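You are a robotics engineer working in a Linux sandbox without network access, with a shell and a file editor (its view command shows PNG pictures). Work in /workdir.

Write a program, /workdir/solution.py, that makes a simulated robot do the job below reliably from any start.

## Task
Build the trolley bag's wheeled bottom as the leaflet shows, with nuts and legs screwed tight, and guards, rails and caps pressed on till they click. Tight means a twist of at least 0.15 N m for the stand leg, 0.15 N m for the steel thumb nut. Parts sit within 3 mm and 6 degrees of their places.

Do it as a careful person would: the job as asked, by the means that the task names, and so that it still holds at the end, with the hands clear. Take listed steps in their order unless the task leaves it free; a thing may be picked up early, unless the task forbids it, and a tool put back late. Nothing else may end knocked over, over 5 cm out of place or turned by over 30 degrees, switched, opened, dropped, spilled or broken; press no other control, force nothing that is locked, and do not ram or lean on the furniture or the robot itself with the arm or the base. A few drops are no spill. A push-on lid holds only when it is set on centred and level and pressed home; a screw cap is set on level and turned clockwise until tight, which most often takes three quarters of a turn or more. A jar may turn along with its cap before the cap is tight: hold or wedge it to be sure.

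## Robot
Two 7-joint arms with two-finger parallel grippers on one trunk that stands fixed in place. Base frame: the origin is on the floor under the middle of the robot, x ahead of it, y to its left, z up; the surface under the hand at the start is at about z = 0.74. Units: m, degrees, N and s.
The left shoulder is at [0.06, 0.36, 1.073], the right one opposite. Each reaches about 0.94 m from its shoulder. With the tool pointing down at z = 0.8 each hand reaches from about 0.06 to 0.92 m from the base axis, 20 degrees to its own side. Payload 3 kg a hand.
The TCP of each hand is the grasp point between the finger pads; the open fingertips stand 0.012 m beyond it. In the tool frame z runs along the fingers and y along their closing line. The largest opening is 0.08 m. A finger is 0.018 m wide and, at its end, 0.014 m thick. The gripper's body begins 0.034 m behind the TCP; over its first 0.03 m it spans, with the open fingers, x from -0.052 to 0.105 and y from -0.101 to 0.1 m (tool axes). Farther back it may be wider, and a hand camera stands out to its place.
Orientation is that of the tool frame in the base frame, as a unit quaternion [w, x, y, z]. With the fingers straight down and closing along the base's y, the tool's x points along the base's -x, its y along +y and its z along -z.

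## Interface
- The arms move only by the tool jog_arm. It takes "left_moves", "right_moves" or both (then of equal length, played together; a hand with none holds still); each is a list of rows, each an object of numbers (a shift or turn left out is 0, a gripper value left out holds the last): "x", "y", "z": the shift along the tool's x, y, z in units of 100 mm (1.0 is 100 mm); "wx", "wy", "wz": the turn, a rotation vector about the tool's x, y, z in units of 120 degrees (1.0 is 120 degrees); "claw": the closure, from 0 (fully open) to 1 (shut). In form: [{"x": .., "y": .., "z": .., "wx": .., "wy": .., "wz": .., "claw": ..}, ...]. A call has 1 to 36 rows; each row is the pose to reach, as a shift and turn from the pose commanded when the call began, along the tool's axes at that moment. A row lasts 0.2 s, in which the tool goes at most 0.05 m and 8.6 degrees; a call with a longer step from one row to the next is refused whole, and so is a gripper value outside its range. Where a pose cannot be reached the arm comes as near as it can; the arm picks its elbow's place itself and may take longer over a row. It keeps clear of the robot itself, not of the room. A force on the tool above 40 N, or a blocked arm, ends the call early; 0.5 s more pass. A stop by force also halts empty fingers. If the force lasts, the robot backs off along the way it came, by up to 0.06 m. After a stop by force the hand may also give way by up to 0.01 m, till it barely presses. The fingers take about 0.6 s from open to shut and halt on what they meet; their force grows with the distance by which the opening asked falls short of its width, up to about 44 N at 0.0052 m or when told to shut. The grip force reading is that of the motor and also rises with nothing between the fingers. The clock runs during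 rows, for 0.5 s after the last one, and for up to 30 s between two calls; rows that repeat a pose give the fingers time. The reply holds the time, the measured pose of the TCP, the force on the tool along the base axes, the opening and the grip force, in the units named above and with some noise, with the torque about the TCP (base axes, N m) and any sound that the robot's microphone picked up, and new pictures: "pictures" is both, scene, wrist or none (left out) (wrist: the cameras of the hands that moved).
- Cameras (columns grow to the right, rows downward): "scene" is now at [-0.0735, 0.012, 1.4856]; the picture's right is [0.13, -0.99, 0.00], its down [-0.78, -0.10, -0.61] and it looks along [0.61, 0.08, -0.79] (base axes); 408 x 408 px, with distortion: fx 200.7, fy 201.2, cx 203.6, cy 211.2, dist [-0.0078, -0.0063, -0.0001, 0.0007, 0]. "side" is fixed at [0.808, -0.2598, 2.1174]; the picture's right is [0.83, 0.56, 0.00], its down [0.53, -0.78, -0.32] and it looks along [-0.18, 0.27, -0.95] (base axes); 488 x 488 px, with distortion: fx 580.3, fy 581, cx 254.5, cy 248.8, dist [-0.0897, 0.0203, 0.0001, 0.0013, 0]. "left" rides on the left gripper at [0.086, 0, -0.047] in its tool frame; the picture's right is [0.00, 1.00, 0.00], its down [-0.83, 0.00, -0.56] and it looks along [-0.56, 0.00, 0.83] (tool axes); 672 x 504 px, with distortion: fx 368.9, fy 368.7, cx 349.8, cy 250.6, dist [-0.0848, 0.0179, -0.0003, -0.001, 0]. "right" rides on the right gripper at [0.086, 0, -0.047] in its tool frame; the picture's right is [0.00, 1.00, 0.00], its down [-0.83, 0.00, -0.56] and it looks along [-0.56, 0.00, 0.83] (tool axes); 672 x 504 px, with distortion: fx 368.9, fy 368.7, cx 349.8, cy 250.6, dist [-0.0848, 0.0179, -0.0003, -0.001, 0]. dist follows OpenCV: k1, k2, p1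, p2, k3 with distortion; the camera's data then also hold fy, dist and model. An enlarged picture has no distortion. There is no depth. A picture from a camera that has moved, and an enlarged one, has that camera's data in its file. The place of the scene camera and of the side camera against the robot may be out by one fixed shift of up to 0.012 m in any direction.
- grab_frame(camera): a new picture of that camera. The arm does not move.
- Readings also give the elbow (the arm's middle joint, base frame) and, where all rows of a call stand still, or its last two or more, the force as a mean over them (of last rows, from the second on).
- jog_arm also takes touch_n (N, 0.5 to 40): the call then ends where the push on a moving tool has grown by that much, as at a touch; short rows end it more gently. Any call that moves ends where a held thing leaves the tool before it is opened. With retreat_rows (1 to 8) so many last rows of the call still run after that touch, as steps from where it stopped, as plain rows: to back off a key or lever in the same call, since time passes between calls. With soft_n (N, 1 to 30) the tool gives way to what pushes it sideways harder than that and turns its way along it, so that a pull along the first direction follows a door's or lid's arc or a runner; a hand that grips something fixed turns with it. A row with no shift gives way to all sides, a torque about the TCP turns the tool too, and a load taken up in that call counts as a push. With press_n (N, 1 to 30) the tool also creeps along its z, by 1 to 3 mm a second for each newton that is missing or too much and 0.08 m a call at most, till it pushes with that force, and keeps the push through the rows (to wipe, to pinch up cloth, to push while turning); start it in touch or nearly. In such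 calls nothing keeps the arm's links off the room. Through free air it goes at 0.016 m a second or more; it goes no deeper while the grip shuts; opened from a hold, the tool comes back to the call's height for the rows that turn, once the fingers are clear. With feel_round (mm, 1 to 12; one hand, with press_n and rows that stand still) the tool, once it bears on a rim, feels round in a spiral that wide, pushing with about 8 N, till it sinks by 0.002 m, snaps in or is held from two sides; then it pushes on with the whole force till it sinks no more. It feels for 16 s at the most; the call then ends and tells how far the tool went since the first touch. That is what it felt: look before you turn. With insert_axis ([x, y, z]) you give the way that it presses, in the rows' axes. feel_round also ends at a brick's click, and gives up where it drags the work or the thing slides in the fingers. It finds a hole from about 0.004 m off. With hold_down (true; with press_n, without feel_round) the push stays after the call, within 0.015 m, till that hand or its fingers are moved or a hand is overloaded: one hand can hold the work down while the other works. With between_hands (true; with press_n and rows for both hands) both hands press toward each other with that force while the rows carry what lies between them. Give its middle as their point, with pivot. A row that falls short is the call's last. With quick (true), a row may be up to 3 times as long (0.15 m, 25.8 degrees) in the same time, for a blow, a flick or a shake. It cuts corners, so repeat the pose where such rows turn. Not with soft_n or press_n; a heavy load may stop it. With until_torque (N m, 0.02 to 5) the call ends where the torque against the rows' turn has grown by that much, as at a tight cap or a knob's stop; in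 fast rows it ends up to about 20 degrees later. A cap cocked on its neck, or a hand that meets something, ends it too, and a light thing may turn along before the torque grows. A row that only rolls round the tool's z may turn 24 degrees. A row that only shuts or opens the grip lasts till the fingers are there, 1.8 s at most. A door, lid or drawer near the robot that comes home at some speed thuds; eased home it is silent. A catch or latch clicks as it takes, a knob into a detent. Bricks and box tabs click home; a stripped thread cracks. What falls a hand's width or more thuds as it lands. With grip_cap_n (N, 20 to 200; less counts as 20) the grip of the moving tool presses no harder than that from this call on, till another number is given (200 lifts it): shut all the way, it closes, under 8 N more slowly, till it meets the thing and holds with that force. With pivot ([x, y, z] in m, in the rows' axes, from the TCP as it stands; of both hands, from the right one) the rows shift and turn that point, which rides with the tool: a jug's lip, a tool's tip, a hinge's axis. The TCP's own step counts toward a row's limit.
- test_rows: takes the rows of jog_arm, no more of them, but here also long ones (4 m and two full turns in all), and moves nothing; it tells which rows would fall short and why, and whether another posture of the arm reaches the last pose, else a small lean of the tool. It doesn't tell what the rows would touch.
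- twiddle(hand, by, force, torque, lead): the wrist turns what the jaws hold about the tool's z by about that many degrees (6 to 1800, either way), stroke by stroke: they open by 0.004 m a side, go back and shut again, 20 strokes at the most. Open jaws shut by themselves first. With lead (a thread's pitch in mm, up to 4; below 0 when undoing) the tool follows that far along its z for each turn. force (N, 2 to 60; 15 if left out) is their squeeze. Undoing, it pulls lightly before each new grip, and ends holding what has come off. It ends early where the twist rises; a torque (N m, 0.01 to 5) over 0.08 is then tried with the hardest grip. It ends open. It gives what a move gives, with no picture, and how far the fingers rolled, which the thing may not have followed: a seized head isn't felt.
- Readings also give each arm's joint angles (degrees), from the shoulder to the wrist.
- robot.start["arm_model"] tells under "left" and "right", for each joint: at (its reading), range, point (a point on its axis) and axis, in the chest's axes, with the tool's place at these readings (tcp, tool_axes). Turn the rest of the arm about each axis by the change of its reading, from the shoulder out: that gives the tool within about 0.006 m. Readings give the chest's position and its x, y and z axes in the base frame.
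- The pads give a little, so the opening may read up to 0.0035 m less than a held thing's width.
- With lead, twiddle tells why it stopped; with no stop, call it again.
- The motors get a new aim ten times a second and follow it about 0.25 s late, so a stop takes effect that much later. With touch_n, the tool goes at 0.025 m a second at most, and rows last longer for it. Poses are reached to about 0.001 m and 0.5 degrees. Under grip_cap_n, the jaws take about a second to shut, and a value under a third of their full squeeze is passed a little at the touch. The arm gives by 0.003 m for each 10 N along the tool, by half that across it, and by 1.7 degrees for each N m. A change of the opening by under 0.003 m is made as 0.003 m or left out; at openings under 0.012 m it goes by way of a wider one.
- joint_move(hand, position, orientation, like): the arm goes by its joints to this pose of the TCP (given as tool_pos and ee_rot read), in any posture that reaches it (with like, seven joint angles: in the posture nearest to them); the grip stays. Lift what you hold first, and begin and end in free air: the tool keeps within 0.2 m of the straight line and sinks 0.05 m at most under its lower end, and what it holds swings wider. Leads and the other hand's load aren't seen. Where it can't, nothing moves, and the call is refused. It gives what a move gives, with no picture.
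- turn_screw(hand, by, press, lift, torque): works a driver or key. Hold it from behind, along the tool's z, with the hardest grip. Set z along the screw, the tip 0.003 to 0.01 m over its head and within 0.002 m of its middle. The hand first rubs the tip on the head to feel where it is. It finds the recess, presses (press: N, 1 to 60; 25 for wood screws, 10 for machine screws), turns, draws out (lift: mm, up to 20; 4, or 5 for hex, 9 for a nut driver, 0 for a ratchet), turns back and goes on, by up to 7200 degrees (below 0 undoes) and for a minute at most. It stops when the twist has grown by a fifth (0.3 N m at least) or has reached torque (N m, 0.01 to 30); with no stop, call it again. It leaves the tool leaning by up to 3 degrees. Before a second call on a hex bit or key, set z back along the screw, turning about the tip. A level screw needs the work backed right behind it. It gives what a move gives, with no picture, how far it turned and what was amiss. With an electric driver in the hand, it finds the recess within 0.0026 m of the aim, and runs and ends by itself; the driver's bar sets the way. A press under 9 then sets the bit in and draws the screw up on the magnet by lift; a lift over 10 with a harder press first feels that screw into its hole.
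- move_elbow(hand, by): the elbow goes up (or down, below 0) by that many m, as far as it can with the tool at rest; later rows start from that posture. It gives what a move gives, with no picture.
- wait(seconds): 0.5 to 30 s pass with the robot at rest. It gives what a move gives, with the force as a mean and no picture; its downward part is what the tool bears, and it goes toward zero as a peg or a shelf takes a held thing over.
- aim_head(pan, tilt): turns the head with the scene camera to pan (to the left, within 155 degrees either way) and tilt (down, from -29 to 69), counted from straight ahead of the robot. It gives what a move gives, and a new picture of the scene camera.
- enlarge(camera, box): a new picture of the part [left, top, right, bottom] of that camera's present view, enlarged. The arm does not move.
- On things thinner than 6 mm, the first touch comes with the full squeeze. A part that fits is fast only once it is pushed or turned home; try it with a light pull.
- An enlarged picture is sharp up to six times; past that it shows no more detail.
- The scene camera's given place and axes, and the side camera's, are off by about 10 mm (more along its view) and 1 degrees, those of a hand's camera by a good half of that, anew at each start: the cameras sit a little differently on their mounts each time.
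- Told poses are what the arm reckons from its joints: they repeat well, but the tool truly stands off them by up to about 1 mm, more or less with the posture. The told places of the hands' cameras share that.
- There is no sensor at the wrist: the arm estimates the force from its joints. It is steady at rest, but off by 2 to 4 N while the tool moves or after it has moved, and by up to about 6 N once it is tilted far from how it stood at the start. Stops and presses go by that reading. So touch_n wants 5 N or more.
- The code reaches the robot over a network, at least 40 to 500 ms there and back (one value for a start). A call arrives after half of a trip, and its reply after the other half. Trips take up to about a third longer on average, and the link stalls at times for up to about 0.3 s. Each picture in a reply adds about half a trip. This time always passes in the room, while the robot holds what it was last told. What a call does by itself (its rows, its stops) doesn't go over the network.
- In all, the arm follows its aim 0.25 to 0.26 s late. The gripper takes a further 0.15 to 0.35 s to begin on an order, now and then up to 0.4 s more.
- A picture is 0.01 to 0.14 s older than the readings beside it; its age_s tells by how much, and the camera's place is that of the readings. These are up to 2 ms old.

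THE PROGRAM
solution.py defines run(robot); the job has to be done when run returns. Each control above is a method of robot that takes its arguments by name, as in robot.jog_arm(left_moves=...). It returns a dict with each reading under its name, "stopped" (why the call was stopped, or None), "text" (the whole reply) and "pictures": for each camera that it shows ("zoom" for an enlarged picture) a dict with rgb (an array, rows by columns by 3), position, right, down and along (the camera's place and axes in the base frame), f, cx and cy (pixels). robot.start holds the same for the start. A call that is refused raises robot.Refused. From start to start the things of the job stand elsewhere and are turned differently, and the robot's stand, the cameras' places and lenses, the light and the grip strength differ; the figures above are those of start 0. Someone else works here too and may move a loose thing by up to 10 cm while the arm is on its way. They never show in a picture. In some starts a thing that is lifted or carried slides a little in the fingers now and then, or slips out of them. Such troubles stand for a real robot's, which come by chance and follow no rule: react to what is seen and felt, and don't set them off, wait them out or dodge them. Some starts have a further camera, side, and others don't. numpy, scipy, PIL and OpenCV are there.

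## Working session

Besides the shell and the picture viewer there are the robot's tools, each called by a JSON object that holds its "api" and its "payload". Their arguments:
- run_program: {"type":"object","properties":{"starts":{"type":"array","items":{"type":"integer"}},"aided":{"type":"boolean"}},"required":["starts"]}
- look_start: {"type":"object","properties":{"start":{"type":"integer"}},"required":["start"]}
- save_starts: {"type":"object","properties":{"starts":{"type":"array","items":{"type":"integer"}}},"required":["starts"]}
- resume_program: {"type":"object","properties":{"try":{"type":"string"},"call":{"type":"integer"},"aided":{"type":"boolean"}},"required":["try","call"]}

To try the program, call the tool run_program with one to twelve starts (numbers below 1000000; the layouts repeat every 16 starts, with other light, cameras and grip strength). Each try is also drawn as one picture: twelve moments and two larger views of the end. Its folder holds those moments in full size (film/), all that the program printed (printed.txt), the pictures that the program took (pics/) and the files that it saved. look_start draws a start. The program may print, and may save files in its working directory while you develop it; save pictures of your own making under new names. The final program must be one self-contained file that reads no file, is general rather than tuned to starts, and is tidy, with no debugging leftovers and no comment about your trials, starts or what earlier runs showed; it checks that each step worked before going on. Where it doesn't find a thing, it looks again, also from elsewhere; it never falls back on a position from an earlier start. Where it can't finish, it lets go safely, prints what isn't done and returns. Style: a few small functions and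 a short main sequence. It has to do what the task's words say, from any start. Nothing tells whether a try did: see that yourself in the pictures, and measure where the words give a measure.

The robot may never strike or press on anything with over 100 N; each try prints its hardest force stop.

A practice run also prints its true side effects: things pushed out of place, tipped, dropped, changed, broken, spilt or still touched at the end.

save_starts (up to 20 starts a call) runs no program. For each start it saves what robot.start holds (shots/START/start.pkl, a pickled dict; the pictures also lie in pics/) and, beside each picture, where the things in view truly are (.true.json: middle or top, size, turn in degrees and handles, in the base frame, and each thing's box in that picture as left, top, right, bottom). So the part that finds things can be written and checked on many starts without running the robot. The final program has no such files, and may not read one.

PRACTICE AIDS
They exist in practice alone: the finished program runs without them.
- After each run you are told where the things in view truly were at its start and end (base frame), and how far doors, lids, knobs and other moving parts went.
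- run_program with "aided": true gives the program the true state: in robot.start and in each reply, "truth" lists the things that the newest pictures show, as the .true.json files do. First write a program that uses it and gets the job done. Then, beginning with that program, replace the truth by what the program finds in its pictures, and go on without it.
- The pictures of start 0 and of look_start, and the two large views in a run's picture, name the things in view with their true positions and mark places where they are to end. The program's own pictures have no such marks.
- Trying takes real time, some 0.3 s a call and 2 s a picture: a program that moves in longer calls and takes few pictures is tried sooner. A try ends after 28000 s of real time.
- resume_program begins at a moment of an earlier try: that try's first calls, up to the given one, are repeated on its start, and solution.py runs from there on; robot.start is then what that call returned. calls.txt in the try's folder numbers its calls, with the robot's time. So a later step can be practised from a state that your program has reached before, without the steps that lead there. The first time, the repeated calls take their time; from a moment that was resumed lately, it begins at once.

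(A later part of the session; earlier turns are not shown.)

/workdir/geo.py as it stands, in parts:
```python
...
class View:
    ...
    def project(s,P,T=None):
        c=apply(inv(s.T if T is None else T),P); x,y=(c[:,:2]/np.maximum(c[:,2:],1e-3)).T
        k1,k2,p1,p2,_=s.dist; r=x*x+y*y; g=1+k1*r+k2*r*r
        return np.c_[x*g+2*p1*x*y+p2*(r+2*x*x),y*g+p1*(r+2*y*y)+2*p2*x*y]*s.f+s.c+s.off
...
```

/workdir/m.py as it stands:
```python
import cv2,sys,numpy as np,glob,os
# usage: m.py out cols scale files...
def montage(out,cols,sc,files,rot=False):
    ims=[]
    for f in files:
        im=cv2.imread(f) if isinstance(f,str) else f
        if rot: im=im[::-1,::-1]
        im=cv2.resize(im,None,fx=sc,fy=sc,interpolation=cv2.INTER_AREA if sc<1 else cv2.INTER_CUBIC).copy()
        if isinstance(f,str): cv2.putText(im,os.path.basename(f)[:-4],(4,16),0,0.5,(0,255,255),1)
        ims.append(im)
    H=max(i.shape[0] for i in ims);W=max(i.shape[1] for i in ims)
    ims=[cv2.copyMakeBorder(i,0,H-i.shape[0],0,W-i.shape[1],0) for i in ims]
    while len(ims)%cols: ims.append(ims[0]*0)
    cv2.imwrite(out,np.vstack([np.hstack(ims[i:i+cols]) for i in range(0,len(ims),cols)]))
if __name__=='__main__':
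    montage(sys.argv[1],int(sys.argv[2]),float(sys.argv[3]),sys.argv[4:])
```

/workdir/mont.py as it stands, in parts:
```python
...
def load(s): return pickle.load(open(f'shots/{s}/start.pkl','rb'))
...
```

{"api": "run_program", "payload": {"starts": [0,1,2,3,4,5,6,7], "aided": true}}

```text
start 0: the program ran to its end; ended at 16 s after 11 calls; force stops 0; side effects: none; picture: runs/004_start0/film.png
truly, at the start (base frame, m): wheel cradle middle [0.665, 0.508, 0.772], turned -90.0 degrees; trolley wheel middle [0.69, 0.332, 0.776], turned 11.0 degrees; red leg collar middle [0.439, 0.572, 0.744], turned -5.0 degrees; wheel cradle middle [0.665, 0.42, 0.772], turned -90.0 degrees; trolley wheel middle [0.6, 0.332, 0.776], turned 11.0 degrees; red leg collar middle [0.415, 0.386, 0.752], turned -107.0 degrees; kick plate middle [0.695, -0.135, 0.758], turned -90.0 degrees; teal grab handle middle [0.519, -0.135, 0.762], turned -90.0 degrees; steel thumb nut middle [0.712, -0.265, 0.754], turned -11.0 degrees; steel thumb nut middle [0.426, -0.203, 0.754], turned -157.0 degrees; steel thumb nut middle [0.508, -0.315, 0.746], turned -44.0 degrees; steel thumb nut middle [0.424, -0.248, 0.754], turned -40.0 degrees; red wheel guard middle [0.532, 0.508, 0.752], turned -90.0 degrees; red wheel guard middle [0.532, 0.42, 0.752], turned -90.0 degrees; stand leg middle [0.521, 0.306, 0.762], turned -109.0 degrees; stand leg middle [0.447, 0.332, 0.774], turned 90.0 degrees
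truly, at the end (base frame, m): wheel cradle middle [0.665, 0.508, 0.772], turned -90.0 degrees; trolley wheel middle [0.69, 0.332, 0.776], turned 11.0 degrees; red leg collar middle [0.439, 0.572, 0.744], turned -5.0 degrees; wheel cradle middle [0.665, 0.42, 0.772], turned -90.0 degrees; trolley wheel middle [0.6, 0.332, 0.776], turned 11.0 degrees; red leg collar middle [0.415, 0.386, 0.752], turned -107.0 degrees; kick plate middle [0.695, -0.135, 0.758], turned -90.0 degrees; teal grab handle middle [0.519, -0.135, 0.762], turned -90.0 degrees; steel thumb nut middle [0.712, -0.265, 0.754], turned -11.0 degrees; steel thumb nut middle [0.426, -0.203, 0.754], turned -157.0 degrees; steel thumb nut middle [0.508, -0.315, 0.746], turned -44.0 degrees; steel thumb nut middle [0.424, -0.248, 0.754], turned -40.0 degrees; red wheel guard middle [0.532, 0.508, 0.752], turned -90.0 degrees; red wheel guard middle [0.532, 0.42, 0.752], turned -90.0 degrees; stand leg middle [0.521, 0.306, 0.762], turned -109.0 degrees; stand leg middle [0.447, 0.332, 0.774], turned 90.0 degrees
L0 30 [-0.    -0.001 -0.001]; L1 25 [0.    0.001 0.   ]; R0 30 [0. 0. 0.]; R1 25 [0.    0.001 0.   ]; B 30 [0.    0.    0.001];

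start 1: the program ran to its end; ended at 14 s after 11 calls; force stops 0; side effects: none; picture: runs/004_start1/film.png
truly, at the start (base frame, m): wheel cradle middle [0.732, 0.34, 0.772], turned -84.0 degrees; trolley wheel middle [0.74, 0.132, 0.776], turned 4.0 degrees; red leg collar middle [0.475, 0.349, 0.751], turned -12.0 degrees; wheel cradle middle [0.725, 0.23, 0.772], turned -179.0 degrees; trolley wheel middle [0.65, 0.132, 0.776], turned 4.0 degrees; red leg collar middle [0.487, 0.252, 0.752], turned 84.0 degrees; kick plate middle [0.745, -0.335, 0.758], turned -90.0 degrees; teal grab handle middle [0.564, -0.307, 0.762], turned 81.0 degrees; steel thumb nut middle [0.634, -0.475, 0.754], turned 58.0 degrees; steel thumb nut middle [0.477, -0.515, 0.746], turned -140.0 degrees; steel thumb nut middle [0.562, -0.45, 0.754], turned -70.0 degrees; steel thumb nut middle [0.507, -0.428, 0.754], turned -115.0 degrees; red wheel guard middle [0.55, 0.339, 0.752], turned 94.0 degrees; red wheel guard middle [0.615, 0.242, 0.752], turned -55.0 degrees; stand leg middle [0.567, 0.117, 0.762], turned -101.0 degrees; stand leg middle [0.497, 0.132, 0.774], turned 90.0 degrees
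truly, at the end (base frame, m): wheel cradle middle [0.732, 0.34, 0.772], turned -84.0 degrees; trolley wheel middle [0.74, 0.132, 0.776], turned 4.0 degrees; red leg collar middle [0.475, 0.349, 0.751], turned -12.0 degrees; wheel cradle middle [0.725, 0.23, 0.772], turned -179.0 degrees; trolley wheel middle [0.65, 0.132, 0.776], turned 4.0 degrees; red leg collar middle [0.487, 0.252, 0.752], turned 84.0 degrees; kick plate middle [0.745, -0.335, 0.758], turned -90.0 degrees; teal grab handle middle [0.564, -0.307, 0.762], turned 81.0 degrees; steel thumb nut middle [0.634, -0.475, 0.754], turned 58.0 degrees; steel thumb nut middle [0.477, -0.515, 0.746], turned -140.0 degrees; steel thumb nut middle [0.562, -0.45, 0.754], turned -70.0 degrees; steel thumb nut middle [0.507, -0.428, 0.754], turned -115.0 degrees; red wheel guard middle [0.55, 0.339, 0.752], turned 94.0 degrees; red wheel guard middle [0.615, 0.242, 0.752], turned -55.0 degrees; stand leg middle [0.567, 0.117, 0.762], turned -101.0 degrees; stand leg middle [0.497, 0.132, 0.774], turned 90.0 degrees
L0 30 [0.    0.    0.001]; L1 20 [0. 0. 0.]; R0 30 [-0.    -0.     0.001]; R1 20 [ 0.001 -0.001 -0.   ]; B 30 [0.    0.    0.001];

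start 2: the program ran to its end; ended at 15 s after 11 calls; force stops 0; side effects: none; picture: runs/004_start2/film.png
truly, at the start (base frame, m): wheel cradle middle [0.615, 0.408, 0.772], turned -90.0 degrees; trolley wheel middle [0.64, 0.232, 0.776], turned 8.0 degrees; red leg collar middle [0.421, 0.472, 0.744], turned -130.0 degrees; wheel cradle middle [0.615, 0.32, 0.772], turned -90.0 degrees; trolley wheel middle [0.55, 0.232, 0.776], turned 8.0 degrees; red leg collar middle [0.398, 0.373, 0.752], turned -150.0 degrees; kick plate middle [0.645, -0.235, 0.758], turned -90.0 degrees; teal grab handle middle [0.469, -0.235, 0.762], turned -90.0 degrees; steel thumb nut middle [0.377, -0.411, 0.746], turned 2.0 degrees; steel thumb nut middle [0.381, -0.275, 0.754], turned 153.0 degrees; steel thumb nut middle [0.508, -0.333, 0.754], turned 143.0 degrees; steel thumb nut middle [0.535, -0.415, 0.746], turned 50.0 degrees; red wheel guard middle [0.482, 0.408, 0.752], turned -90.0 degrees; red wheel guard middle [0.491, 0.324, 0.752], turned 115.0 degrees; stand leg middle [0.489, 0.218, 0.762], turned -42.0 degrees; stand leg middle [0.377, 0.268, 0.762], turned -136.0 degrees
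truly, at the end (base frame, m): wheel cradle middle [0.615, 0.408, 0.772], turned -90.0 degrees; trolley wheel middle [0.64, 0.232, 0.776], turned 8.0 degrees; red leg collar middle [0.421, 0.472, 0.744], turned -130.0 degrees; wheel cradle middle [0.615, 0.32, 0.772], turned -90.0 degrees; trolley wheel middle [0.55, 0.232, 0.776], turned 8.0 degrees; red leg collar middle [0.398, 0.373, 0.752], turned -150.0 degrees; kick plate middle [0.645, -0.235, 0.758], turned -90.0 degrees; teal grab handle middle [0.469, -0.235, 0.762], turned -90.0 degrees; steel thumb nut middle [0.377, -0.411, 0.746], turned 2.0 degrees; steel thumb nut middle [0.381, -0.275, 0.754], turned 153.0 degrees; steel thumb nut middle [0.508, -0.333, 0.754], turned 143.0 degrees; steel thumb nut middle [0.535, -0.415, 0.746], turned 50.0 degrees; red wheel guard middle [0.482, 0.408, 0.752], turned -90.0 degrees; red wheel guard middle [0.491, 0.324, 0.752], turned 115.0 degrees; stand leg middle [0.489, 0.218, 0.762], turned -42.0 degrees; stand leg middle [0.377, 0.268, 0.762], turned -136.0 degrees
L0 30 [0.001 0.    0.   ]; L1 30 [ 0.001 -0.001 -0.001]; R0 30 [-0.     0.    -0.001]; R1 30 [-0.  0. -0.]; B 30 [ 0.     0.    -0.001];

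start 3: the program ran to its end; ended at 17 s after 11 calls; force stops 0; side effects: none; picture: runs/004_start3/film.png
truly, at the start (base frame, m): wheel cradle middle [0.688, 0.45, 0.772], turned -6.0 degrees; trolley wheel middle [0.74, 0.232, 0.776], turned 2.0 degrees; red leg collar middle [0.479, 0.485, 0.744], turned 162.0 degrees; wheel cradle middle [0.805, 0.339, 0.77], turned -26.0 degrees; trolley wheel middle [0.65, 0.232, 0.776], turned 2.0 degrees; red leg collar middle [0.476, 0.349, 0.752], turned -58.0 degrees; kick plate middle [0.745, -0.235, 0.758], turned -90.0 degrees; teal grab handle middle [0.569, -0.235, 0.762], turned -90.0 degrees; steel thumb nut middle [0.476, -0.402, 0.746], turned 44.0 degrees; steel thumb nut middle [0.702, -0.346, 0.754], turned -142.0 degrees; steel thumb nut middle [0.472, -0.305, 0.754], turned -74.0 degrees; steel thumb nut middle [0.555, -0.367, 0.754], turned -39.0 degrees; red wheel guard middle [0.582, 0.408, 0.752], turned -90.0 degrees; red wheel guard middle [0.588, 0.329, 0.752], turned 92.0 degrees; stand leg middle [0.677, 0.302, 0.762], turned 52.0 degrees; stand leg middle [0.472, 0.289, 0.762], turned 87.0 degrees
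truly, at the end (base frame, m): wheel cradle middle [0.688, 0.45, 0.772], turned -6.0 degrees; trolley wheel middle [0.74, 0.232, 0.776], turned 2.0 degrees; red leg collar middle [0.479, 0.485, 0.744], turned 162.0 degrees; wheel cradle middle [0.805, 0.339, 0.77], turned -26.0 degrees; trolley wheel middle [0.65, 0.232, 0.776], turned 2.0 degrees; red leg collar middle [0.476, 0.349, 0.752], turned -58.0 degrees; kick plate middle [0.745, -0.235, 0.758], turned -90.0 degrees; teal grab handle middle [0.569, -0.235, 0.762], turned -90.0 degrees; steel thumb nut middle [0.476, -0.402, 0.746], turned 44.0 degrees; steel thumb nut middle [0.702, -0.346, 0.754], turned -142.0 degrees; steel thumb nut middle [0.472, -0.305, 0.754], turned -74.0 degrees; steel thumb nut middle [0.555, -0.367, 0.754], turned -39.0 degrees; red wheel guard middle [0.582, 0.408, 0.752], turned -90.0 degrees; red wheel guard middle [0.588, 0.329, 0.752], turned 92.0 degrees; stand leg middle [0.677, 0.302, 0.762], turned 52.0 degrees; stand leg middle [0.472, 0.289, 0.762], turned 87.0 degrees
L0 30 [ 0.    -0.    -0.001]; L1 20 [-0.  0.  0.]; R0 30 [ 0.001 -0.    -0.001]; R1 20 [-0.  0.  0.]; B 25 [-0.    -0.     0.001];

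start 4: the program ran to its end; ended at 16 s after 11 calls; force stops 0; side effects: none; picture: runs/004_start4/film.png
truly, at the start (base frame, m): wheel cradle middle [0.715, 0.308, 0.772], turned -90.0 degrees; trolley wheel middle [0.74, 0.132, 0.776], turned 8.0 degrees; red leg collar middle [0.492, 0.356, 0.749], turned -11.0 degrees; wheel cradle middle [0.715, 0.22, 0.772], turned -90.0 degrees; trolley wheel middle [0.65, 0.132, 0.776], turned 8.0 degrees; red leg collar middle [0.467, 0.271, 0.752], turned -117.0 degrees; kick plate middle [0.745, -0.335, 0.758], turned -90.0 degrees; teal grab handle middle [0.567, -0.358, 0.762], turned -113.0 degrees; steel thumb nut middle [0.723, -0.495, 0.75], turned 128.0 degrees; steel thumb nut middle [0.463, -0.485, 0.752], turned -108.0 degrees; steel thumb nut middle [0.604, -0.459, 0.754], turned 106.0 degrees; steel thumb nut middle [0.549, -0.509, 0.746], turned 137.0 degrees; red wheel guard middle [0.594, 0.309, 0.752], turned 28.0 degrees; red wheel guard middle [0.582, 0.22, 0.752], turned -90.0 degrees; stand leg middle [0.553, 0.092, 0.761], turned -77.0 degrees; stand leg middle [0.464, 0.17, 0.761], turned 79.0 degrees
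truly, at the end (base frame, m): wheel cradle middle [0.715, 0.308, 0.772], turned -90.0 degrees; trolley wheel middle [0.74, 0.132, 0.776], turned 8.0 degrees; red leg collar middle [0.492, 0.356, 0.749], turned -11.0 degrees; wheel cradle middle [0.715, 0.22, 0.772], turned -90.0 degrees; trolley wheel middle [0.65, 0.132, 0.776], turned 8.0 degrees; red leg collar middle [0.467, 0.271, 0.752], turned -117.0 degrees; kick plate middle [0.745, -0.335, 0.758], turned -90.0 degrees; teal grab handle middle [0.567, -0.358, 0.762], turned -113.0 degrees; steel thumb nut middle [0.723, -0.495, 0.75], turned 128.0 degrees; steel thumb nut middle [0.463, -0.485, 0.752], turned -108.0 degrees; steel thumb nut middle [0.604, -0.459, 0.754], turned 106.0 degrees; steel thumb nut middle [0.549, -0.509, 0.746], turned 137.0 degrees; red wheel guard middle [0.594, 0.309, 0.752], turned 28.0 degrees; red wheel guard middle [0.582, 0.22, 0.752], turned -90.0 degrees; stand leg middle [0.553, 0.092, 0.761], turned -77.0 degrees; stand leg middle [0.464, 0.17, 0.761], turned 79.0 degrees
L0 30 [ 0.    -0.     0.001]; L1 20 [-0.    -0.001  0.   ]; R0 30 [ 0.001  0.    -0.001]; R1 20 [-0.001  0.001 -0.   ]; B 30 [0.    0.001 0.   ];

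start 5: the program ran to its end; ended at 15 s after 11 calls; force stops 0; side effects: none; picture: runs/004_start5/film.png
truly, at the start (base frame, m): wheel cradle middle [0.731, 0.535, 0.772], turned -100.0 degrees; trolley wheel middle [0.69, 0.332, 0.776], turned 3.0 degrees; red leg collar middle [0.402, 0.514, 0.749], turned -21.0 degrees; wheel cradle middle [0.721, 0.429, 0.772], turned -93.0 degrees; trolley wheel middle [0.6, 0.332, 0.776], turned 3.0 degrees; red leg collar middle [0.407, 0.399, 0.751], turned 54.0 degrees; kick plate middle [0.695, -0.135, 0.758], turned -90.0 degrees; teal grab handle middle [0.519, -0.135, 0.762], turned -90.0 degrees; steel thumb nut middle [0.549, -0.319, 0.746], turned -107.0 degrees; steel thumb nut middle [0.588, -0.262, 0.754], turned -160.0 degrees; steel thumb nut middle [0.448, -0.211, 0.754], turned 56.0 degrees; steel thumb nut middle [0.49, -0.32, 0.746], turned 96.0 degrees; red wheel guard middle [0.532, 0.508, 0.752], turned -90.0 degrees; red wheel guard middle [0.532, 0.42, 0.752], turned -90.0 degrees; stand leg middle [0.609, 0.443, 0.762], turned 121.0 degrees; stand leg middle [0.43, 0.33, 0.762], turned 172.0 degrees
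truly, at the end (base frame, m): wheel cradle middle [0.731, 0.535, 0.772], turned -100.0 degrees; trolley wheel middle [0.69, 0.332, 0.776], turned 3.0 degrees; red leg collar middle [0.402, 0.514, 0.749], turned -21.0 degrees; wheel cradle middle [0.721, 0.429, 0.772], turned -93.0 degrees; trolley wheel middle [0.6, 0.332, 0.776], turned 3.0 degrees; red leg collar middle [0.407, 0.399, 0.751], turned 54.0 degrees; kick plate middle [0.695, -0.135, 0.758], turned -90.0 degrees; teal grab handle middle [0.519, -0.135, 0.762], turned -90.0 degrees; steel thumb nut middle [0.549, -0.319, 0.746], turned -107.0 degrees; steel thumb nut middle [0.588, -0.262, 0.754], turned -160.0 degrees; steel thumb nut middle [0.448, -0.211, 0.754], turned 56.0 degrees; steel thumb nut middle [0.49, -0.32, 0.746], turned 96.0 degrees; red wheel guard middle [0.532, 0.508, 0.752], turned -90.0 degrees; red wheel guard middle [0.532, 0.42, 0.752], turned -90.0 degrees; stand leg middle [0.609, 0.443, 0.762], turned 121.0 degrees; stand leg middle [0.43, 0.33, 0.762], turned 172.0 degrees
L0 30 [ 0.001 -0.001 -0.   ]; L1 25 [-0.    -0.    -0.001]; R0 30 [-0.     0.001 -0.001]; R1 25 [ 0.001 -0.    -0.001]; B 30 [-0. -0. -0.];

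start 6: the program ran to its end; ended at 17 s after 11 calls; force stops 0; side effects: none; picture: runs/004_start6/film.png
truly, at the start (base frame, m): wheel cradle middle [0.815, 0.508, 0.772], turned -90.0 degrees; trolley wheel middle [0.84, 0.332, 0.776], turned 2.0 degrees; red leg collar middle [0.567, 0.479, 0.752], turned 1.0 degrees; wheel cradle middle [0.885, 0.436, 0.772], turned -97.0 degrees; trolley wheel middle [0.75, 0.332, 0.776], turned 3.0 degrees; red leg collar middle [0.581, 0.583, 0.744], turned -133.0 degrees; kick plate middle [0.845, -0.135, 0.758], turned -90.0 degrees; teal grab handle middle [0.669, -0.135, 0.762], turned -90.0 degrees; steel thumb nut middle [0.85, -0.291, 0.752], turned -178.0 degrees; steel thumb nut middle [0.661, -0.318, 0.746], turned 97.0 degrees; steel thumb nut middle [0.572, -0.268, 0.754], turned 28.0 degrees; steel thumb nut middle [0.629, -0.255, 0.754], turned 90.0 degrees; red wheel guard middle [0.689, 0.531, 0.752], turned 22.0 degrees; red wheel guard middle [0.682, 0.42, 0.752], turned -90.0 degrees; stand leg middle [0.757, 0.427, 0.762], turned -72.0 degrees; stand leg middle [0.616, 0.342, 0.762], turned -55.0 degrees
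truly, at the end (base frame, m): wheel cradle middle [0.815, 0.508, 0.772], turned -90.0 degrees; trolley wheel middle [0.84, 0.332, 0.776], turned 2.0 degrees; red leg collar middle [0.567, 0.479, 0.752], turned 1.0 degrees; wheel cradle middle [0.885, 0.436, 0.772], turned -97.0 degrees; trolley wheel middle [0.75, 0.332, 0.776], turned 3.0 degrees; red leg collar middle [0.581, 0.583, 0.744], turned -133.0 degrees; kick plate middle [0.845, -0.135, 0.758], turned -90.0 degrees; teal grab handle middle [0.669, -0.135, 0.762], turned -90.0 degrees; steel thumb nut middle [0.85, -0.291, 0.752], turned -178.0 degrees; steel thumb nut middle [0.661, -0.318, 0.746], turned 97.0 degrees; steel thumb nut middle [0.572, -0.268, 0.754], turned 28.0 degrees; steel thumb nut middle [0.629, -0.255, 0.754], turned 90.0 degrees; red wheel guard middle [0.689, 0.531, 0.752], turned 22.0 degrees; red wheel guard middle [0.682, 0.42, 0.752], turned -90.0 degrees; stand leg middle [0.757, 0.427, 0.762], turned -72.0 degrees; stand leg middle [0.616, 0.342, 0.762], turned -55.0 degrees
L0 30 [-0.001  0.    -0.001]; L1 10 [-0.    -0.001 -0.   ]; R0 30 [ 0.    -0.    -0.001]; R1 10 [ 0. -0.  0.]; B 15 [-0. -0. -0.];

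start 7: the program ran to its end; ended at 15 s after 11 calls; force stops 0; side effects: none; picture: runs/004_start7/film.png
truly, at the start (base frame, m): wheel cradle middle [0.715, 0.508, 0.772], turned -90.0 degrees; trolley wheel middle [0.74, 0.332, 0.776], turned 7.0 degrees; red leg collar middle [0.471, 0.452, 0.752], turned 170.0 degrees; wheel cradle middle [0.715, 0.42, 0.772], turned -90.0 degrees; trolley wheel middle [0.65, 0.332, 0.776], turned 7.0 degrees; red leg collar middle [0.46, 0.584, 0.744], turned 168.0 degrees; kick plate middle [0.745, -0.135, 0.758], turned -90.0 degrees; teal grab handle middle [0.569, -0.135, 0.762], turned -90.0 degrees; steel thumb nut middle [0.482, -0.221, 0.754], turned -110.0 degrees; steel thumb nut middle [0.76, -0.289, 0.752], turned 28.0 degrees; steel thumb nut middle [0.553, -0.315, 0.746], turned 62.0 degrees; steel thumb nut middle [0.608, -0.319, 0.746], turned 158.0 degrees; red wheel guard middle [0.582, 0.508, 0.752], turned -90.0 degrees; red wheel guard middle [0.582, 0.42, 0.752], turned -90.0 degrees; stand leg middle [0.566, 0.356, 0.762], turned 0.0 degrees; stand leg middle [0.502, 0.394, 0.762], turned -9.0 degrees
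truly, at the end (base frame, m): wheel cradle middle [0.715, 0.508, 0.772], turned -90.0 degrees; trolley wheel middle [0.74, 0.332, 0.776], turned 7.0 degrees; red leg collar middle [0.471, 0.452, 0.752], turned 170.0 degrees; wheel cradle middle [0.715, 0.42, 0.772], turned -90.0 degrees; trolley wheel middle [0.65, 0.332, 0.776], turned 7.0 degrees; red leg collar middle [0.46, 0.584, 0.744], turned 168.0 degrees; kick plate middle [0.745, -0.135, 0.758], turned -90.0 degrees; teal grab handle middle [0.569, -0.135, 0.762], turned -90.0 degrees; steel thumb nut middle [0.482, -0.221, 0.754], turned -110.0 degrees; steel thumb nut middle [0.76, -0.289, 0.752], turned 28.0 degrees; steel thumb nut middle [0.553, -0.315, 0.746], turned 62.0 degrees; steel thumb nut middle [0.608, -0.319, 0.746], turned 158.0 degrees; red wheel guard middle [0.582, 0.508, 0.752], turned -90.0 degrees; red wheel guard middle [0.582, 0.42, 0.752], turned -90.0 degrees; stand leg middle [0.566, 0.356, 0.762], turned 0.0 degrees; stand leg middle [0.502, 0.394, 0.762], turned -9.0 degrees
L0 30 [ 0. -0.  0.]; L1 20 [-0.     0.001 -0.   ]; R0 30 [0.    0.001 0.   ]; R1 20 [-0.001 -0.    -0.001]; B 30 [-0.001 -0.     0.   ];
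```

{"api": "run_program", "payload": {"starts": [8,9,10,11,12,13,14,15], "aided": true}}

```text
start 8: the program ran to its end; ended at 15 s after 11 calls; force stops 0; side effects: none; picture: runs/005_start8/film.png
truly, at the start (base frame, m): wheel cradle middle [0.753, 0.502, 0.772], turned 136.0 degrees; trolley wheel middle [0.74, 0.282, 0.776], turned 7.0 degrees; red leg collar middle [0.509, 0.363, 0.752], turned -105.0 degrees; wheel cradle middle [0.715, 0.37, 0.772], turned -90.0 degrees; trolley wheel middle [0.65, 0.282, 0.776], turned 7.0 degrees; red leg collar middle [0.52, 0.533, 0.744], turned -147.0 degrees; kick plate middle [0.745, -0.185, 0.758], turned -90.0 degrees; teal grab handle middle [0.569, -0.185, 0.762], turned -90.0 degrees; steel thumb nut middle [0.719, -0.359, 0.746], turned -140.0 degrees; steel thumb nut middle [0.475, -0.279, 0.754], turned -117.0 degrees; steel thumb nut middle [0.651, -0.36, 0.746], turned 16.0 degrees; steel thumb nut middle [0.729, -0.296, 0.754], turned 94.0 degrees; red wheel guard middle [0.582, 0.458, 0.752], turned -90.0 degrees; red wheel guard middle [0.582, 0.37, 0.752], turned -90.0 degrees; stand leg middle [0.553, 0.307, 0.762], turned -59.0 degrees; stand leg middle [0.485, 0.292, 0.762], turned -70.0 degrees
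truly, at the end (base frame, m): wheel cradle middle [0.753, 0.502, 0.772], turned 136.0 degrees; trolley wheel middle [0.74, 0.282, 0.776], turned 7.0 degrees; red leg collar middle [0.509, 0.363, 0.752], turned -105.0 degrees; wheel cradle middle [0.715, 0.37, 0.772], turned -90.0 degrees; trolley wheel middle [0.65, 0.282, 0.776], turned 7.0 degrees; red leg collar middle [0.52, 0.533, 0.744], turned -147.0 degrees; kick plate middle [0.745, -0.185, 0.758], turned -90.0 degrees; teal grab handle middle [0.569, -0.185, 0.762], turned -90.0 degrees; steel thumb nut middle [0.719, -0.359, 0.746], turned -140.0 degrees; steel thumb nut middle [0.475, -0.279, 0.754], turned -117.0 degrees; steel thumb nut middle [0.651, -0.36, 0.746], turned 16.0 degrees; steel thumb nut middle [0.729, -0.296, 0.754], turned 94.0 degrees; red wheel guard middle [0.582, 0.458, 0.752], turned -90.0 degrees; red wheel guard middle [0.582, 0.37, 0.752], turned -90.0 degrees; stand leg middle [0.553, 0.307, 0.762], turned -59.0 degrees; stand leg middle [0.485, 0.292, 0.762], turned -70.0 degrees
L0 30 [ 0.  0. -0.]; L1 20 [0.    0.001 0.   ]; R0 30 [ 0.001  0.001 -0.001]; R1 20 [-0.     0.001  0.001]; B 25 [ 0.001 -0.     0.001];

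start 9: the program ran to its end; ended at 15 s after 11 calls; force stops 0; side effects: none; picture: runs/005_start9/film.png
truly, at the start (base frame, m): wheel cradle middle [0.626, 0.449, 0.772], turned 77.0 degrees; trolley wheel middle [0.59, 0.282, 0.776], turned 9.0 degrees; red leg collar middle [0.31, 0.481, 0.752], turned -145.0 degrees; wheel cradle middle [0.565, 0.37, 0.772], turned -90.0 degrees; trolley wheel middle [0.5, 0.282, 0.776], turned 9.0 degrees; red leg collar middle [0.305, 0.336, 0.75], turned -41.0 degrees; kick plate middle [0.595, -0.185, 0.758], turned -90.0 degrees; teal grab handle middle [0.419, -0.185, 0.762], turned -90.0 degrees; steel thumb nut middle [0.388, -0.366, 0.746], turned 117.0 degrees; steel thumb nut middle [0.556, -0.331, 0.754], turned -85.0 degrees; steel thumb nut middle [0.49, -0.364, 0.746], turned -99.0 degrees; steel thumb nut middle [0.618, -0.305, 0.754], turned 173.0 degrees; red wheel guard middle [0.432, 0.458, 0.752], turned -90.0 degrees; red wheel guard middle [0.432, 0.37, 0.752], turned -90.0 degrees; stand leg middle [0.423, 0.296, 0.762], turned 135.0 degrees; stand leg middle [0.368, 0.276, 0.762], turned -85.0 degrees
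truly, at the end (base frame, m): wheel cradle middle [0.626, 0.449, 0.772], turned 77.0 degrees; trolley wheel middle [0.59, 0.282, 0.776], turned 9.0 degrees; red leg collar middle [0.31, 0.481, 0.752], turned -145.0 degrees; wheel cradle middle [0.565, 0.37, 0.772], turned -90.0 degrees; trolley wheel middle [0.5, 0.282, 0.776], turned 9.0 degrees; red leg collar middle [0.305, 0.336, 0.75], turned -41.0 degrees; kick plate middle [0.595, -0.185, 0.758], turned -90.0 degrees; teal grab handle middle [0.419, -0.185, 0.762], turned -90.0 degrees; steel thumb nut middle [0.388, -0.366, 0.746], turned 117.0 degrees; steel thumb nut middle [0.556, -0.331, 0.754], turned -85.0 degrees; steel thumb nut middle [0.49, -0.364, 0.746], turned -99.0 degrees; steel thumb nut middle [0.618, -0.305, 0.754], turned 173.0 degrees; red wheel guard middle [0.432, 0.458, 0.752], turned -90.0 degrees; red wheel guard middle [0.432, 0.37, 0.752], turned -90.0 degrees; stand leg middle [0.423, 0.296, 0.762], turned 135.0 degrees; stand leg middle [0.368, 0.276, 0.762], turned -85.0 degrees
L0 30 [ 0.001 -0.001 -0.   ]; L1 30 [-0.001  0.    -0.001]; R0 30 [ 0. -0. -0.]; R1 30 [-0.001  0.    -0.001]; B 30 [-0.     0.001  0.001];

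start 10: the program ran to its end; ended at 15 s after 11 calls; force stops 0; side effects: none; picture: runs/005_start10/film.png
truly, at the start (base frame, m): wheel cradle middle [0.677, 0.455, 0.771], turned 82.0 degrees; trolley wheel middle [0.64, 0.232, 0.776], turned 7.0 degrees; red leg collar middle [0.393, 0.408, 0.752], turned -90.0 degrees; wheel cradle middle [0.615, 0.32, 0.772], turned -90.0 degrees; trolley wheel middle [0.55, 0.232, 0.776], turned 7.0 degrees; red leg collar middle [0.393, 0.32, 0.752], turned -90.0 degrees; kick plate middle [0.645, -0.235, 0.758], turned -90.0 degrees; teal grab handle middle [0.469, -0.235, 0.762], turned -90.0 degrees; steel thumb nut middle [0.518, -0.416, 0.746], turned -174.0 degrees; steel thumb nut middle [0.42, -0.35, 0.754], turned -87.0 degrees; steel thumb nut middle [0.382, -0.394, 0.75], turned 103.0 degrees; steel thumb nut middle [0.675, -0.391, 0.751], turned -165.0 degrees; red wheel guard middle [0.482, 0.408, 0.752], turned -90.0 degrees; red wheel guard middle [0.482, 0.32, 0.752], turned -90.0 degrees; stand leg middle [0.465, 0.232, 0.774], turned 90.0 degrees; stand leg middle [0.406, 0.267, 0.761], turned 52.0 degrees
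truly, at the end (base frame, m): wheel cradle middle [0.677, 0.455, 0.771], turned 82.0 degrees; trolley wheel middle [0.64, 0.232, 0.776], turned 7.0 degrees; red leg collar middle [0.393, 0.408, 0.752], turned -90.0 degrees; wheel cradle middle [0.615, 0.32, 0.772], turned -90.0 degrees; trolley wheel middle [0.55, 0.232, 0.776], turned 7.0 degrees; red leg collar middle [0.393, 0.32, 0.752], turned -90.0 degrees; kick plate middle [0.645, -0.235, 0.758], turned -90.0 degrees; teal grab handle middle [0.469, -0.235, 0.762], turned -90.0 degrees; steel thumb nut middle [0.518, -0.416, 0.746], turned -174.0 degrees; steel thumb nut middle [0.42, -0.35, 0.754], turned -87.0 degrees; steel thumb nut middle [0.382, -0.394, 0.75], turned 103.0 degrees; steel thumb nut middle [0.675, -0.391, 0.751], turned -165.0 degrees; red wheel guard middle [0.482, 0.408, 0.752], turned -90.0 degrees; red wheel guard middle [0.482, 0.32, 0.752], turned -90.0 degrees; stand leg middle [0.465, 0.232, 0.774], turned 90.0 degrees; stand leg middle [0.406, 0.267, 0.761], turned 52.0 degrees
L0 30 [ 0. -0. -0.]; L1 30 [ 0.    -0.001 -0.002]; R0 30 [-0. -0.  0.]; R1 30 [ 0.    -0.     0.001]; B 30 [-0.001  0.     0.001];

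start 11: the program ran to its end; ended at 19 s after 11 calls; force stops 0; side effects: none; picture: runs/005_start11/film.png
truly, at the start (base frame, m): wheel cradle middle [0.665, 0.308, 0.772], turned -90.0 degrees; trolley wheel middle [0.69, 0.132, 0.776], turned 3.0 degrees; red leg collar middle [0.41, 0.373, 0.744], turned -115.0 degrees; wheel cradle middle [0.665, 0.22, 0.772], turned -90.0 degrees; trolley wheel middle [0.6, 0.132, 0.776], turned 3.0 degrees; red leg collar middle [0.429, 0.232, 0.752], turned 138.0 degrees; kick plate middle [0.696, -0.334, 0.758], turned -90.0 degrees; teal grab handle middle [0.52, -0.335, 0.762], turned -90.0 degrees; steel thumb nut middle [0.478, -0.518, 0.746], turned -145.0 degrees; steel thumb nut middle [0.48, -0.403, 0.754], turned 87.0 degrees; steel thumb nut middle [0.551, -0.484, 0.754], turned -72.0 degrees; steel thumb nut middle [0.707, -0.433, 0.754], turned -128.0 degrees; red wheel guard middle [0.532, 0.308, 0.752], turned -90.0 degrees; red wheel guard middle [0.53, 0.241, 0.752], turned 95.0 degrees; stand leg middle [0.515, 0.132, 0.774], turned 90.0 degrees; stand leg middle [0.451, 0.315, 0.762], turned 110.0 degrees
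truly, at the end (base frame, m): wheel cradle middle [0.665, 0.308, 0.772], turned -90.0 degrees; trolley wheel middle [0.69, 0.132, 0.776], turned 3.0 degrees; red leg collar middle [0.41, 0.373, 0.744], turned -115.0 degrees; wheel cradle middle [0.665, 0.22, 0.772], turned -90.0 degrees; trolley wheel middle [0.6, 0.132, 0.776], turned 3.0 degrees; red leg collar middle [0.429, 0.232, 0.752], turned 138.0 degrees; kick plate middle [0.696, -0.334, 0.758], turned -90.0 degrees; teal grab handle middle [0.52, -0.335, 0.762], turned -90.0 degrees; steel thumb nut middle [0.478, -0.518, 0.746], turned -145.0 degrees; steel thumb nut middle [0.48, -0.403, 0.754], turned 87.0 degrees; steel thumb nut middle [0.551, -0.484, 0.754], turned -72.0 degrees; steel thumb nut middle [0.707, -0.433, 0.754], turned -128.0 degrees; red wheel guard middle [0.532, 0.308, 0.752], turned -90.0 degrees; red wheel guard middle [0.53, 0.241, 0.752], turned 95.0 degrees; stand leg middle [0.515, 0.132, 0.774], turned 90.0 degrees; stand leg middle [0.451, 0.315, 0.762], turned 110.0 degrees
L0 30 [ 0.    -0.001  0.   ]; L1 25 [-0.    -0.     0.001]; R0 30 [0.    0.001 0.001]; R1 30 [ 0.001 -0.001  0.   ]; B 30 [-0.001  0.001 -0.   ];

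start 12: the program ran to its end; ended at 21 s after 11 calls; force stops 0; side effects: none; picture: runs/005_start12/film.png
truly, at the start (base frame, m): wheel cradle middle [0.743, 0.442, 0.772], turned -36.0 degrees; trolley wheel middle [0.74, 0.232, 0.776], turned 4.0 degrees; red leg collar middle [0.46, 0.448, 0.75], turned -88.0 degrees; wheel cradle middle [0.715, 0.32, 0.772], turned -90.0 degrees; trolley wheel middle [0.65, 0.232, 0.776], turned 4.0 degrees; red leg collar middle [0.493, 0.32, 0.752], turned -90.0 degrees; kick plate middle [0.745, -0.235, 0.758], turned -90.0 degrees; teal grab handle middle [0.569, -0.235, 0.762], turned -90.0 degrees; steel thumb nut middle [0.47, -0.412, 0.746], turned 12.0 degrees; steel thumb nut middle [0.639, -0.423, 0.746], turned -3.0 degrees; steel thumb nut middle [0.574, -0.417, 0.746], turned -9.0 degrees; steel thumb nut middle [0.738, -0.419, 0.746], turned 63.0 degrees; red wheel guard middle [0.582, 0.408, 0.752], turned -90.0 degrees; red wheel guard middle [0.582, 0.32, 0.752], turned -90.0 degrees; stand leg middle [0.579, 0.25, 0.762], turned -58.0 degrees; stand leg middle [0.475, 0.27, 0.762], turned 141.0 degrees
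truly, at the end (base frame, m): wheel cradle middle [0.743, 0.442, 0.772], turned -36.0 degrees; trolley wheel middle [0.74, 0.232, 0.776], turned 4.0 degrees; red leg collar middle [0.46, 0.448, 0.75], turned -88.0 degrees; wheel cradle middle [0.715, 0.32, 0.772], turned -90.0 degrees; trolley wheel middle [0.65, 0.232, 0.776], turned 4.0 degrees; red leg collar middle [0.493, 0.32, 0.752], turned -90.0 degrees; kick plate middle [0.745, -0.235, 0.758], turned -90.0 degrees; teal grab handle middle [0.569, -0.235, 0.762], turned -90.0 degrees; steel thumb nut middle [0.47, -0.412, 0.746], turned 12.0 degrees; steel thumb nut middle [0.639, -0.423, 0.746], turned -3.0 degrees; steel thumb nut middle [0.574, -0.417, 0.746], turned -9.0 degrees; steel thumb nut middle [0.738, -0.419, 0.746], turned 63.0 degrees; red wheel guard middle [0.582, 0.408, 0.752], turned -90.0 degrees; red wheel guard middle [0.582, 0.32, 0.752], turned -90.0 degrees; stand leg middle [0.579, 0.25, 0.762], turned -58.0 degrees; stand leg middle [0.475, 0.27, 0.762], turned 141.0 degrees
L0 30 [-0.001  0.    -0.001]; L1 20 [ 0.    -0.    -0.001]; R0 30 [-0.  0. -0.]; R1 20 [-0.  0.  0.]; B 25 [-0.  0. -0.];

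start 13: the program ran to its end; ended at 17 s after 11 calls; force stops 0; side effects: none; picture: runs/005_start13/film.png
truly, at the start (base frame, m): wheel cradle middle [0.715, 0.358, 0.772], turned -90.0 degrees; trolley wheel middle [0.74, 0.182, 0.776], turned 9.0 degrees; red leg collar middle [0.508, 0.318, 0.752], turned -5.0 degrees; wheel cradle middle [0.715, 0.27, 0.772], turned -90.0 degrees; trolley wheel middle [0.65, 0.182, 0.776], turned 8.0 degrees; red leg collar middle [0.478, 0.21, 0.752], turned 119.0 degrees; kick plate middle [0.745, -0.285, 0.758], turned -90.0 degrees; teal grab handle middle [0.569, -0.285, 0.762], turned -90.0 degrees; steel thumb nut middle [0.685, -0.4, 0.754], turned -113.0 degrees; steel thumb nut middle [0.757, -0.408, 0.754], turned 169.0 degrees; steel thumb nut middle [0.469, -0.367, 0.754], turned 168.0 degrees; steel thumb nut middle [0.689, -0.449, 0.746], turned -145.0 degrees; red wheel guard middle [0.582, 0.358, 0.752], turned -90.0 degrees; red wheel guard middle [0.582, 0.27, 0.752], turned -90.0 degrees; stand leg middle [0.589, 0.198, 0.762], turned -73.0 degrees; stand leg middle [0.534, 0.204, 0.762], turned 112.0 degrees
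truly, at the end (base frame, m): wheel cradle middle [0.715, 0.358, 0.772], turned -90.0 degrees; trolley wheel middle [0.74, 0.182, 0.776], turned 9.0 degrees; red leg collar middle [0.508, 0.318, 0.752], turned -5.0 degrees; wheel cradle middle [0.715, 0.27, 0.772], turned -90.0 degrees; trolley wheel middle [0.65, 0.182, 0.776], turned 8.0 degrees; red leg collar middle [0.478, 0.21, 0.752], turned 119.0 degrees; kick plate middle [0.745, -0.285, 0.758], turned -90.0 degrees; teal grab handle middle [0.569, -0.285, 0.762], turned -90.0 degrees; steel thumb nut middle [0.685, -0.4, 0.754], turned -113.0 degrees; steel thumb nut middle [0.757, -0.408, 0.754], turned 169.0 degrees; steel thumb nut middle [0.469, -0.367, 0.754], turned 168.0 degrees; steel thumb nut middle [0.689, -0.449, 0.746], turned -145.0 degrees; red wheel guard middle [0.582, 0.358, 0.752], turned -90.0 degrees; red wheel guard middle [0.582, 0.27, 0.752], turned -90.0 degrees; stand leg middle [0.589, 0.198, 0.762], turned -73.0 degrees; stand leg middle [0.534, 0.204, 0.762], turned 112.0 degrees
L0 30 [ 0.    -0.001  0.001]; L1 20 [-0.001  0.     0.   ]; R0 30 [-0. -0.  0.]; R1 20 [0.001 0.    0.001]; B 25 [-0.001 -0.     0.   ];

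start 14: the program ran to its end; ended at 16 s after 11 calls; force stops 0; side effects: none; picture: runs/005_start14/film.png
truly, at the start (base frame, m): wheel cradle middle [0.702, 0.334, 0.771], turned -47.0 degrees; trolley wheel middle [0.64, 0.132, 0.776], turned 6.0 degrees; red leg collar middle [0.358, 0.284, 0.751], turned 117.0 degrees; wheel cradle middle [0.615, 0.22, 0.772], turned -90.0 degrees; trolley wheel middle [0.55, 0.132, 0.776], turned 6.0 degrees; red leg collar middle [0.393, 0.22, 0.752], turned -90.0 degrees; kick plate middle [0.645, -0.335, 0.758], turned -90.0 degrees; teal grab handle middle [0.427, -0.369, 0.762], turned -133.0 degrees; steel thumb nut middle [0.615, -0.505, 0.746], turned -92.0 degrees; steel thumb nut middle [0.663, -0.468, 0.754], turned 147.0 degrees; steel thumb nut middle [0.497, -0.49, 0.752], turned -113.0 degrees; steel thumb nut middle [0.379, -0.459, 0.754], turned 157.0 degrees; red wheel guard middle [0.449, 0.335, 0.752], turned -136.0 degrees; red wheel guard middle [0.482, 0.22, 0.752], turned -90.0 degrees; stand leg middle [0.381, 0.106, 0.762], turned 170.0 degrees; stand leg middle [0.372, 0.373, 0.754], turned 7.0 degrees
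truly, at the end (base frame, m): wheel cradle middle [0.702, 0.334, 0.771], turned -47.0 degrees; trolley wheel middle [0.64, 0.132, 0.776], turned 6.0 degrees; red leg collar middle [0.358, 0.284, 0.751], turned 117.0 degrees; wheel cradle middle [0.615, 0.22, 0.772], turned -90.0 degrees; trolley wheel middle [0.55, 0.132, 0.776], turned 6.0 degrees; red leg collar middle [0.393, 0.22, 0.752], turned -90.0 degrees; kick plate middle [0.645, -0.335, 0.758], turned -90.0 degrees; teal grab handle middle [0.427, -0.369, 0.762], turned -133.0 degrees; steel thumb nut middle [0.615, -0.505, 0.746], turned -92.0 degrees; steel thumb nut middle [0.663, -0.468, 0.754], turned 147.0 degrees; steel thumb nut middle [0.497, -0.49, 0.752], turned -113.0 degrees; steel thumb nut middle [0.379, -0.459, 0.754], turned 157.0 degrees; red wheel guard middle [0.449, 0.335, 0.752], turned -136.0 degrees; red wheel guard middle [0.482, 0.22, 0.752], turned -90.0 degrees; stand leg middle [0.381, 0.106, 0.762], turned 170.0 degrees; stand leg middle [0.372, 0.373, 0.754], turned 7.0 degrees
L0 30 [ 0.  0. -0.]; L1 30 [-0.    -0.001  0.   ]; R0 30 [ 0.001 -0.    -0.001]; R1 30 [ 0.    -0.001  0.   ]; B 30 [-0.     0.     0.001];

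start 15: the program ran to its end; ended at 16 s after 11 calls; force stops 0; side effects: none; picture: runs/005_start15/film.png
truly, at the start (base frame, m): wheel cradle middle [0.777, 0.425, 0.772], turned 130.0 degrees; trolley wheel middle [0.74, 0.232, 0.776], turned 7.0 degrees; red leg collar middle [0.477, 0.426, 0.752], turned -106.0 degrees; wheel cradle middle [0.715, 0.32, 0.772], turned -90.0 degrees; trolley wheel middle [0.65, 0.232, 0.776], turned 7.0 degrees; red leg collar middle [0.455, 0.361, 0.75], turned -146.0 degrees; kick plate middle [0.745, -0.235, 0.758], turned -90.0 degrees; teal grab handle middle [0.569, -0.235, 0.762], turned -90.0 degrees; steel thumb nut middle [0.739, -0.392, 0.751], turned -64.0 degrees; steel thumb nut middle [0.526, -0.41, 0.746], turned 12.0 degrees; steel thumb nut middle [0.478, -0.419, 0.746], turned -97.0 degrees; steel thumb nut middle [0.526, -0.311, 0.754], turned 89.0 degrees; red wheel guard middle [0.563, 0.4, 0.752], turned 108.0 degrees; red wheel guard middle [0.582, 0.32, 0.752], turned -90.0 degrees; stand leg middle [0.565, 0.232, 0.774], turned 90.0 degrees; stand leg middle [0.497, 0.232, 0.774], turned 90.0 degrees
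truly, at the end (base frame, m): wheel cradle middle [0.777, 0.425, 0.772], turned 130.0 degrees; trolley wheel middle [0.74, 0.232, 0.776], turned 7.0 degrees; red leg collar middle [0.477, 0.426, 0.752], turned -106.0 degrees; wheel cradle middle [0.715, 0.32, 0.772], turned -90.0 degrees; trolley wheel middle [0.65, 0.232, 0.776], turned 7.0 degrees; red leg collar middle [0.455, 0.361, 0.75], turned -146.0 degrees; kick plate middle [0.745, -0.235, 0.758], turned -90.0 degrees; teal grab handle middle [0.569, -0.235, 0.762], turned -90.0 degrees; steel thumb nut middle [0.739, -0.392, 0.751], turned -64.0 degrees; steel thumb nut middle [0.526, -0.41, 0.746], turned 12.0 degrees; steel thumb nut middle [0.478, -0.419, 0.746], turned -97.0 degrees; steel thumb nut middle [0.526, -0.311, 0.754], turned 89.0 degrees; red wheel guard middle [0.563, 0.4, 0.752], turned 108.0 degrees; red wheel guard middle [0.582, 0.32, 0.752], turned -90.0 degrees; stand leg middle [0.565, 0.232, 0.774], turned 90.0 degrees; stand leg middle [0.497, 0.232, 0.774], turned 90.0 degrees
L0 30 [ 0.    -0.001 -0.001]; L1 20 [ 0.001  0.    -0.   ]; R0 30 [ 0. -0. -0.]; R1 20 [0.001 0.001 0.001]; B 25 [-0.    -0.001 -0.   ];
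```

```bash
cd /workdir; mkdir -p data; for s in $(seq 0 15); do d=$(ls -d runs/00[45]_start$s); for n in L0 L1 R0 R1 B; do cp $d/$n.pkl data/s${s}_$n.pkl; done; done
cat > ortho.py <<'E'
from geo import *
import pickle,json
from m import montage
def ortho(v,c,sx,sy,res=1e-3,z=0.752):
    X,Y=np.meshgrid(c[0]-np.arange(-sx/2,sx/2,res),c[1]-np.arange(-sy/2,sy/2,res),indexing='ij')
    uv=v.project(np.c_[X.ravel(),Y.ravel(),np.full(X.size,z)]).astype(np.float32).reshape(*X.shape,2)
    return cv2.remap(v.rgb,uv[...,0],uv[...,1],cv2.INTER_LINEAR)
if __name__=='__main__':
  for side,dy in(('L',0.32),('R',-0.33)):
    ims=[]
    for s in range(16):
        t=[x for x in json.load(open(f'shots/{s}/pics/000_scene.true.json'))['things'] if x['name']=='kick plate'][0]['centre']
        B=np.array([t[0]-.118,t[1]+.256])
        a,b=[ortho(View(pickle.load(open(f'data/s{s}_{side}{k}.pkl','rb'))),B+[0.02,dy],0.48,0.38) for k in(0,1)]
        a[:230]=b[:230]; a=(255*(a[...,::-1]/255)**0.8).astype(np.uint8); cv2.putText(a,str(s),(5,25),0,0.9,(0,255,255),2); ims.append(a)
    montage(f'v/all{side}.png',4,1,ims)
E
python3 ortho.py
```

```text
(no output)
```

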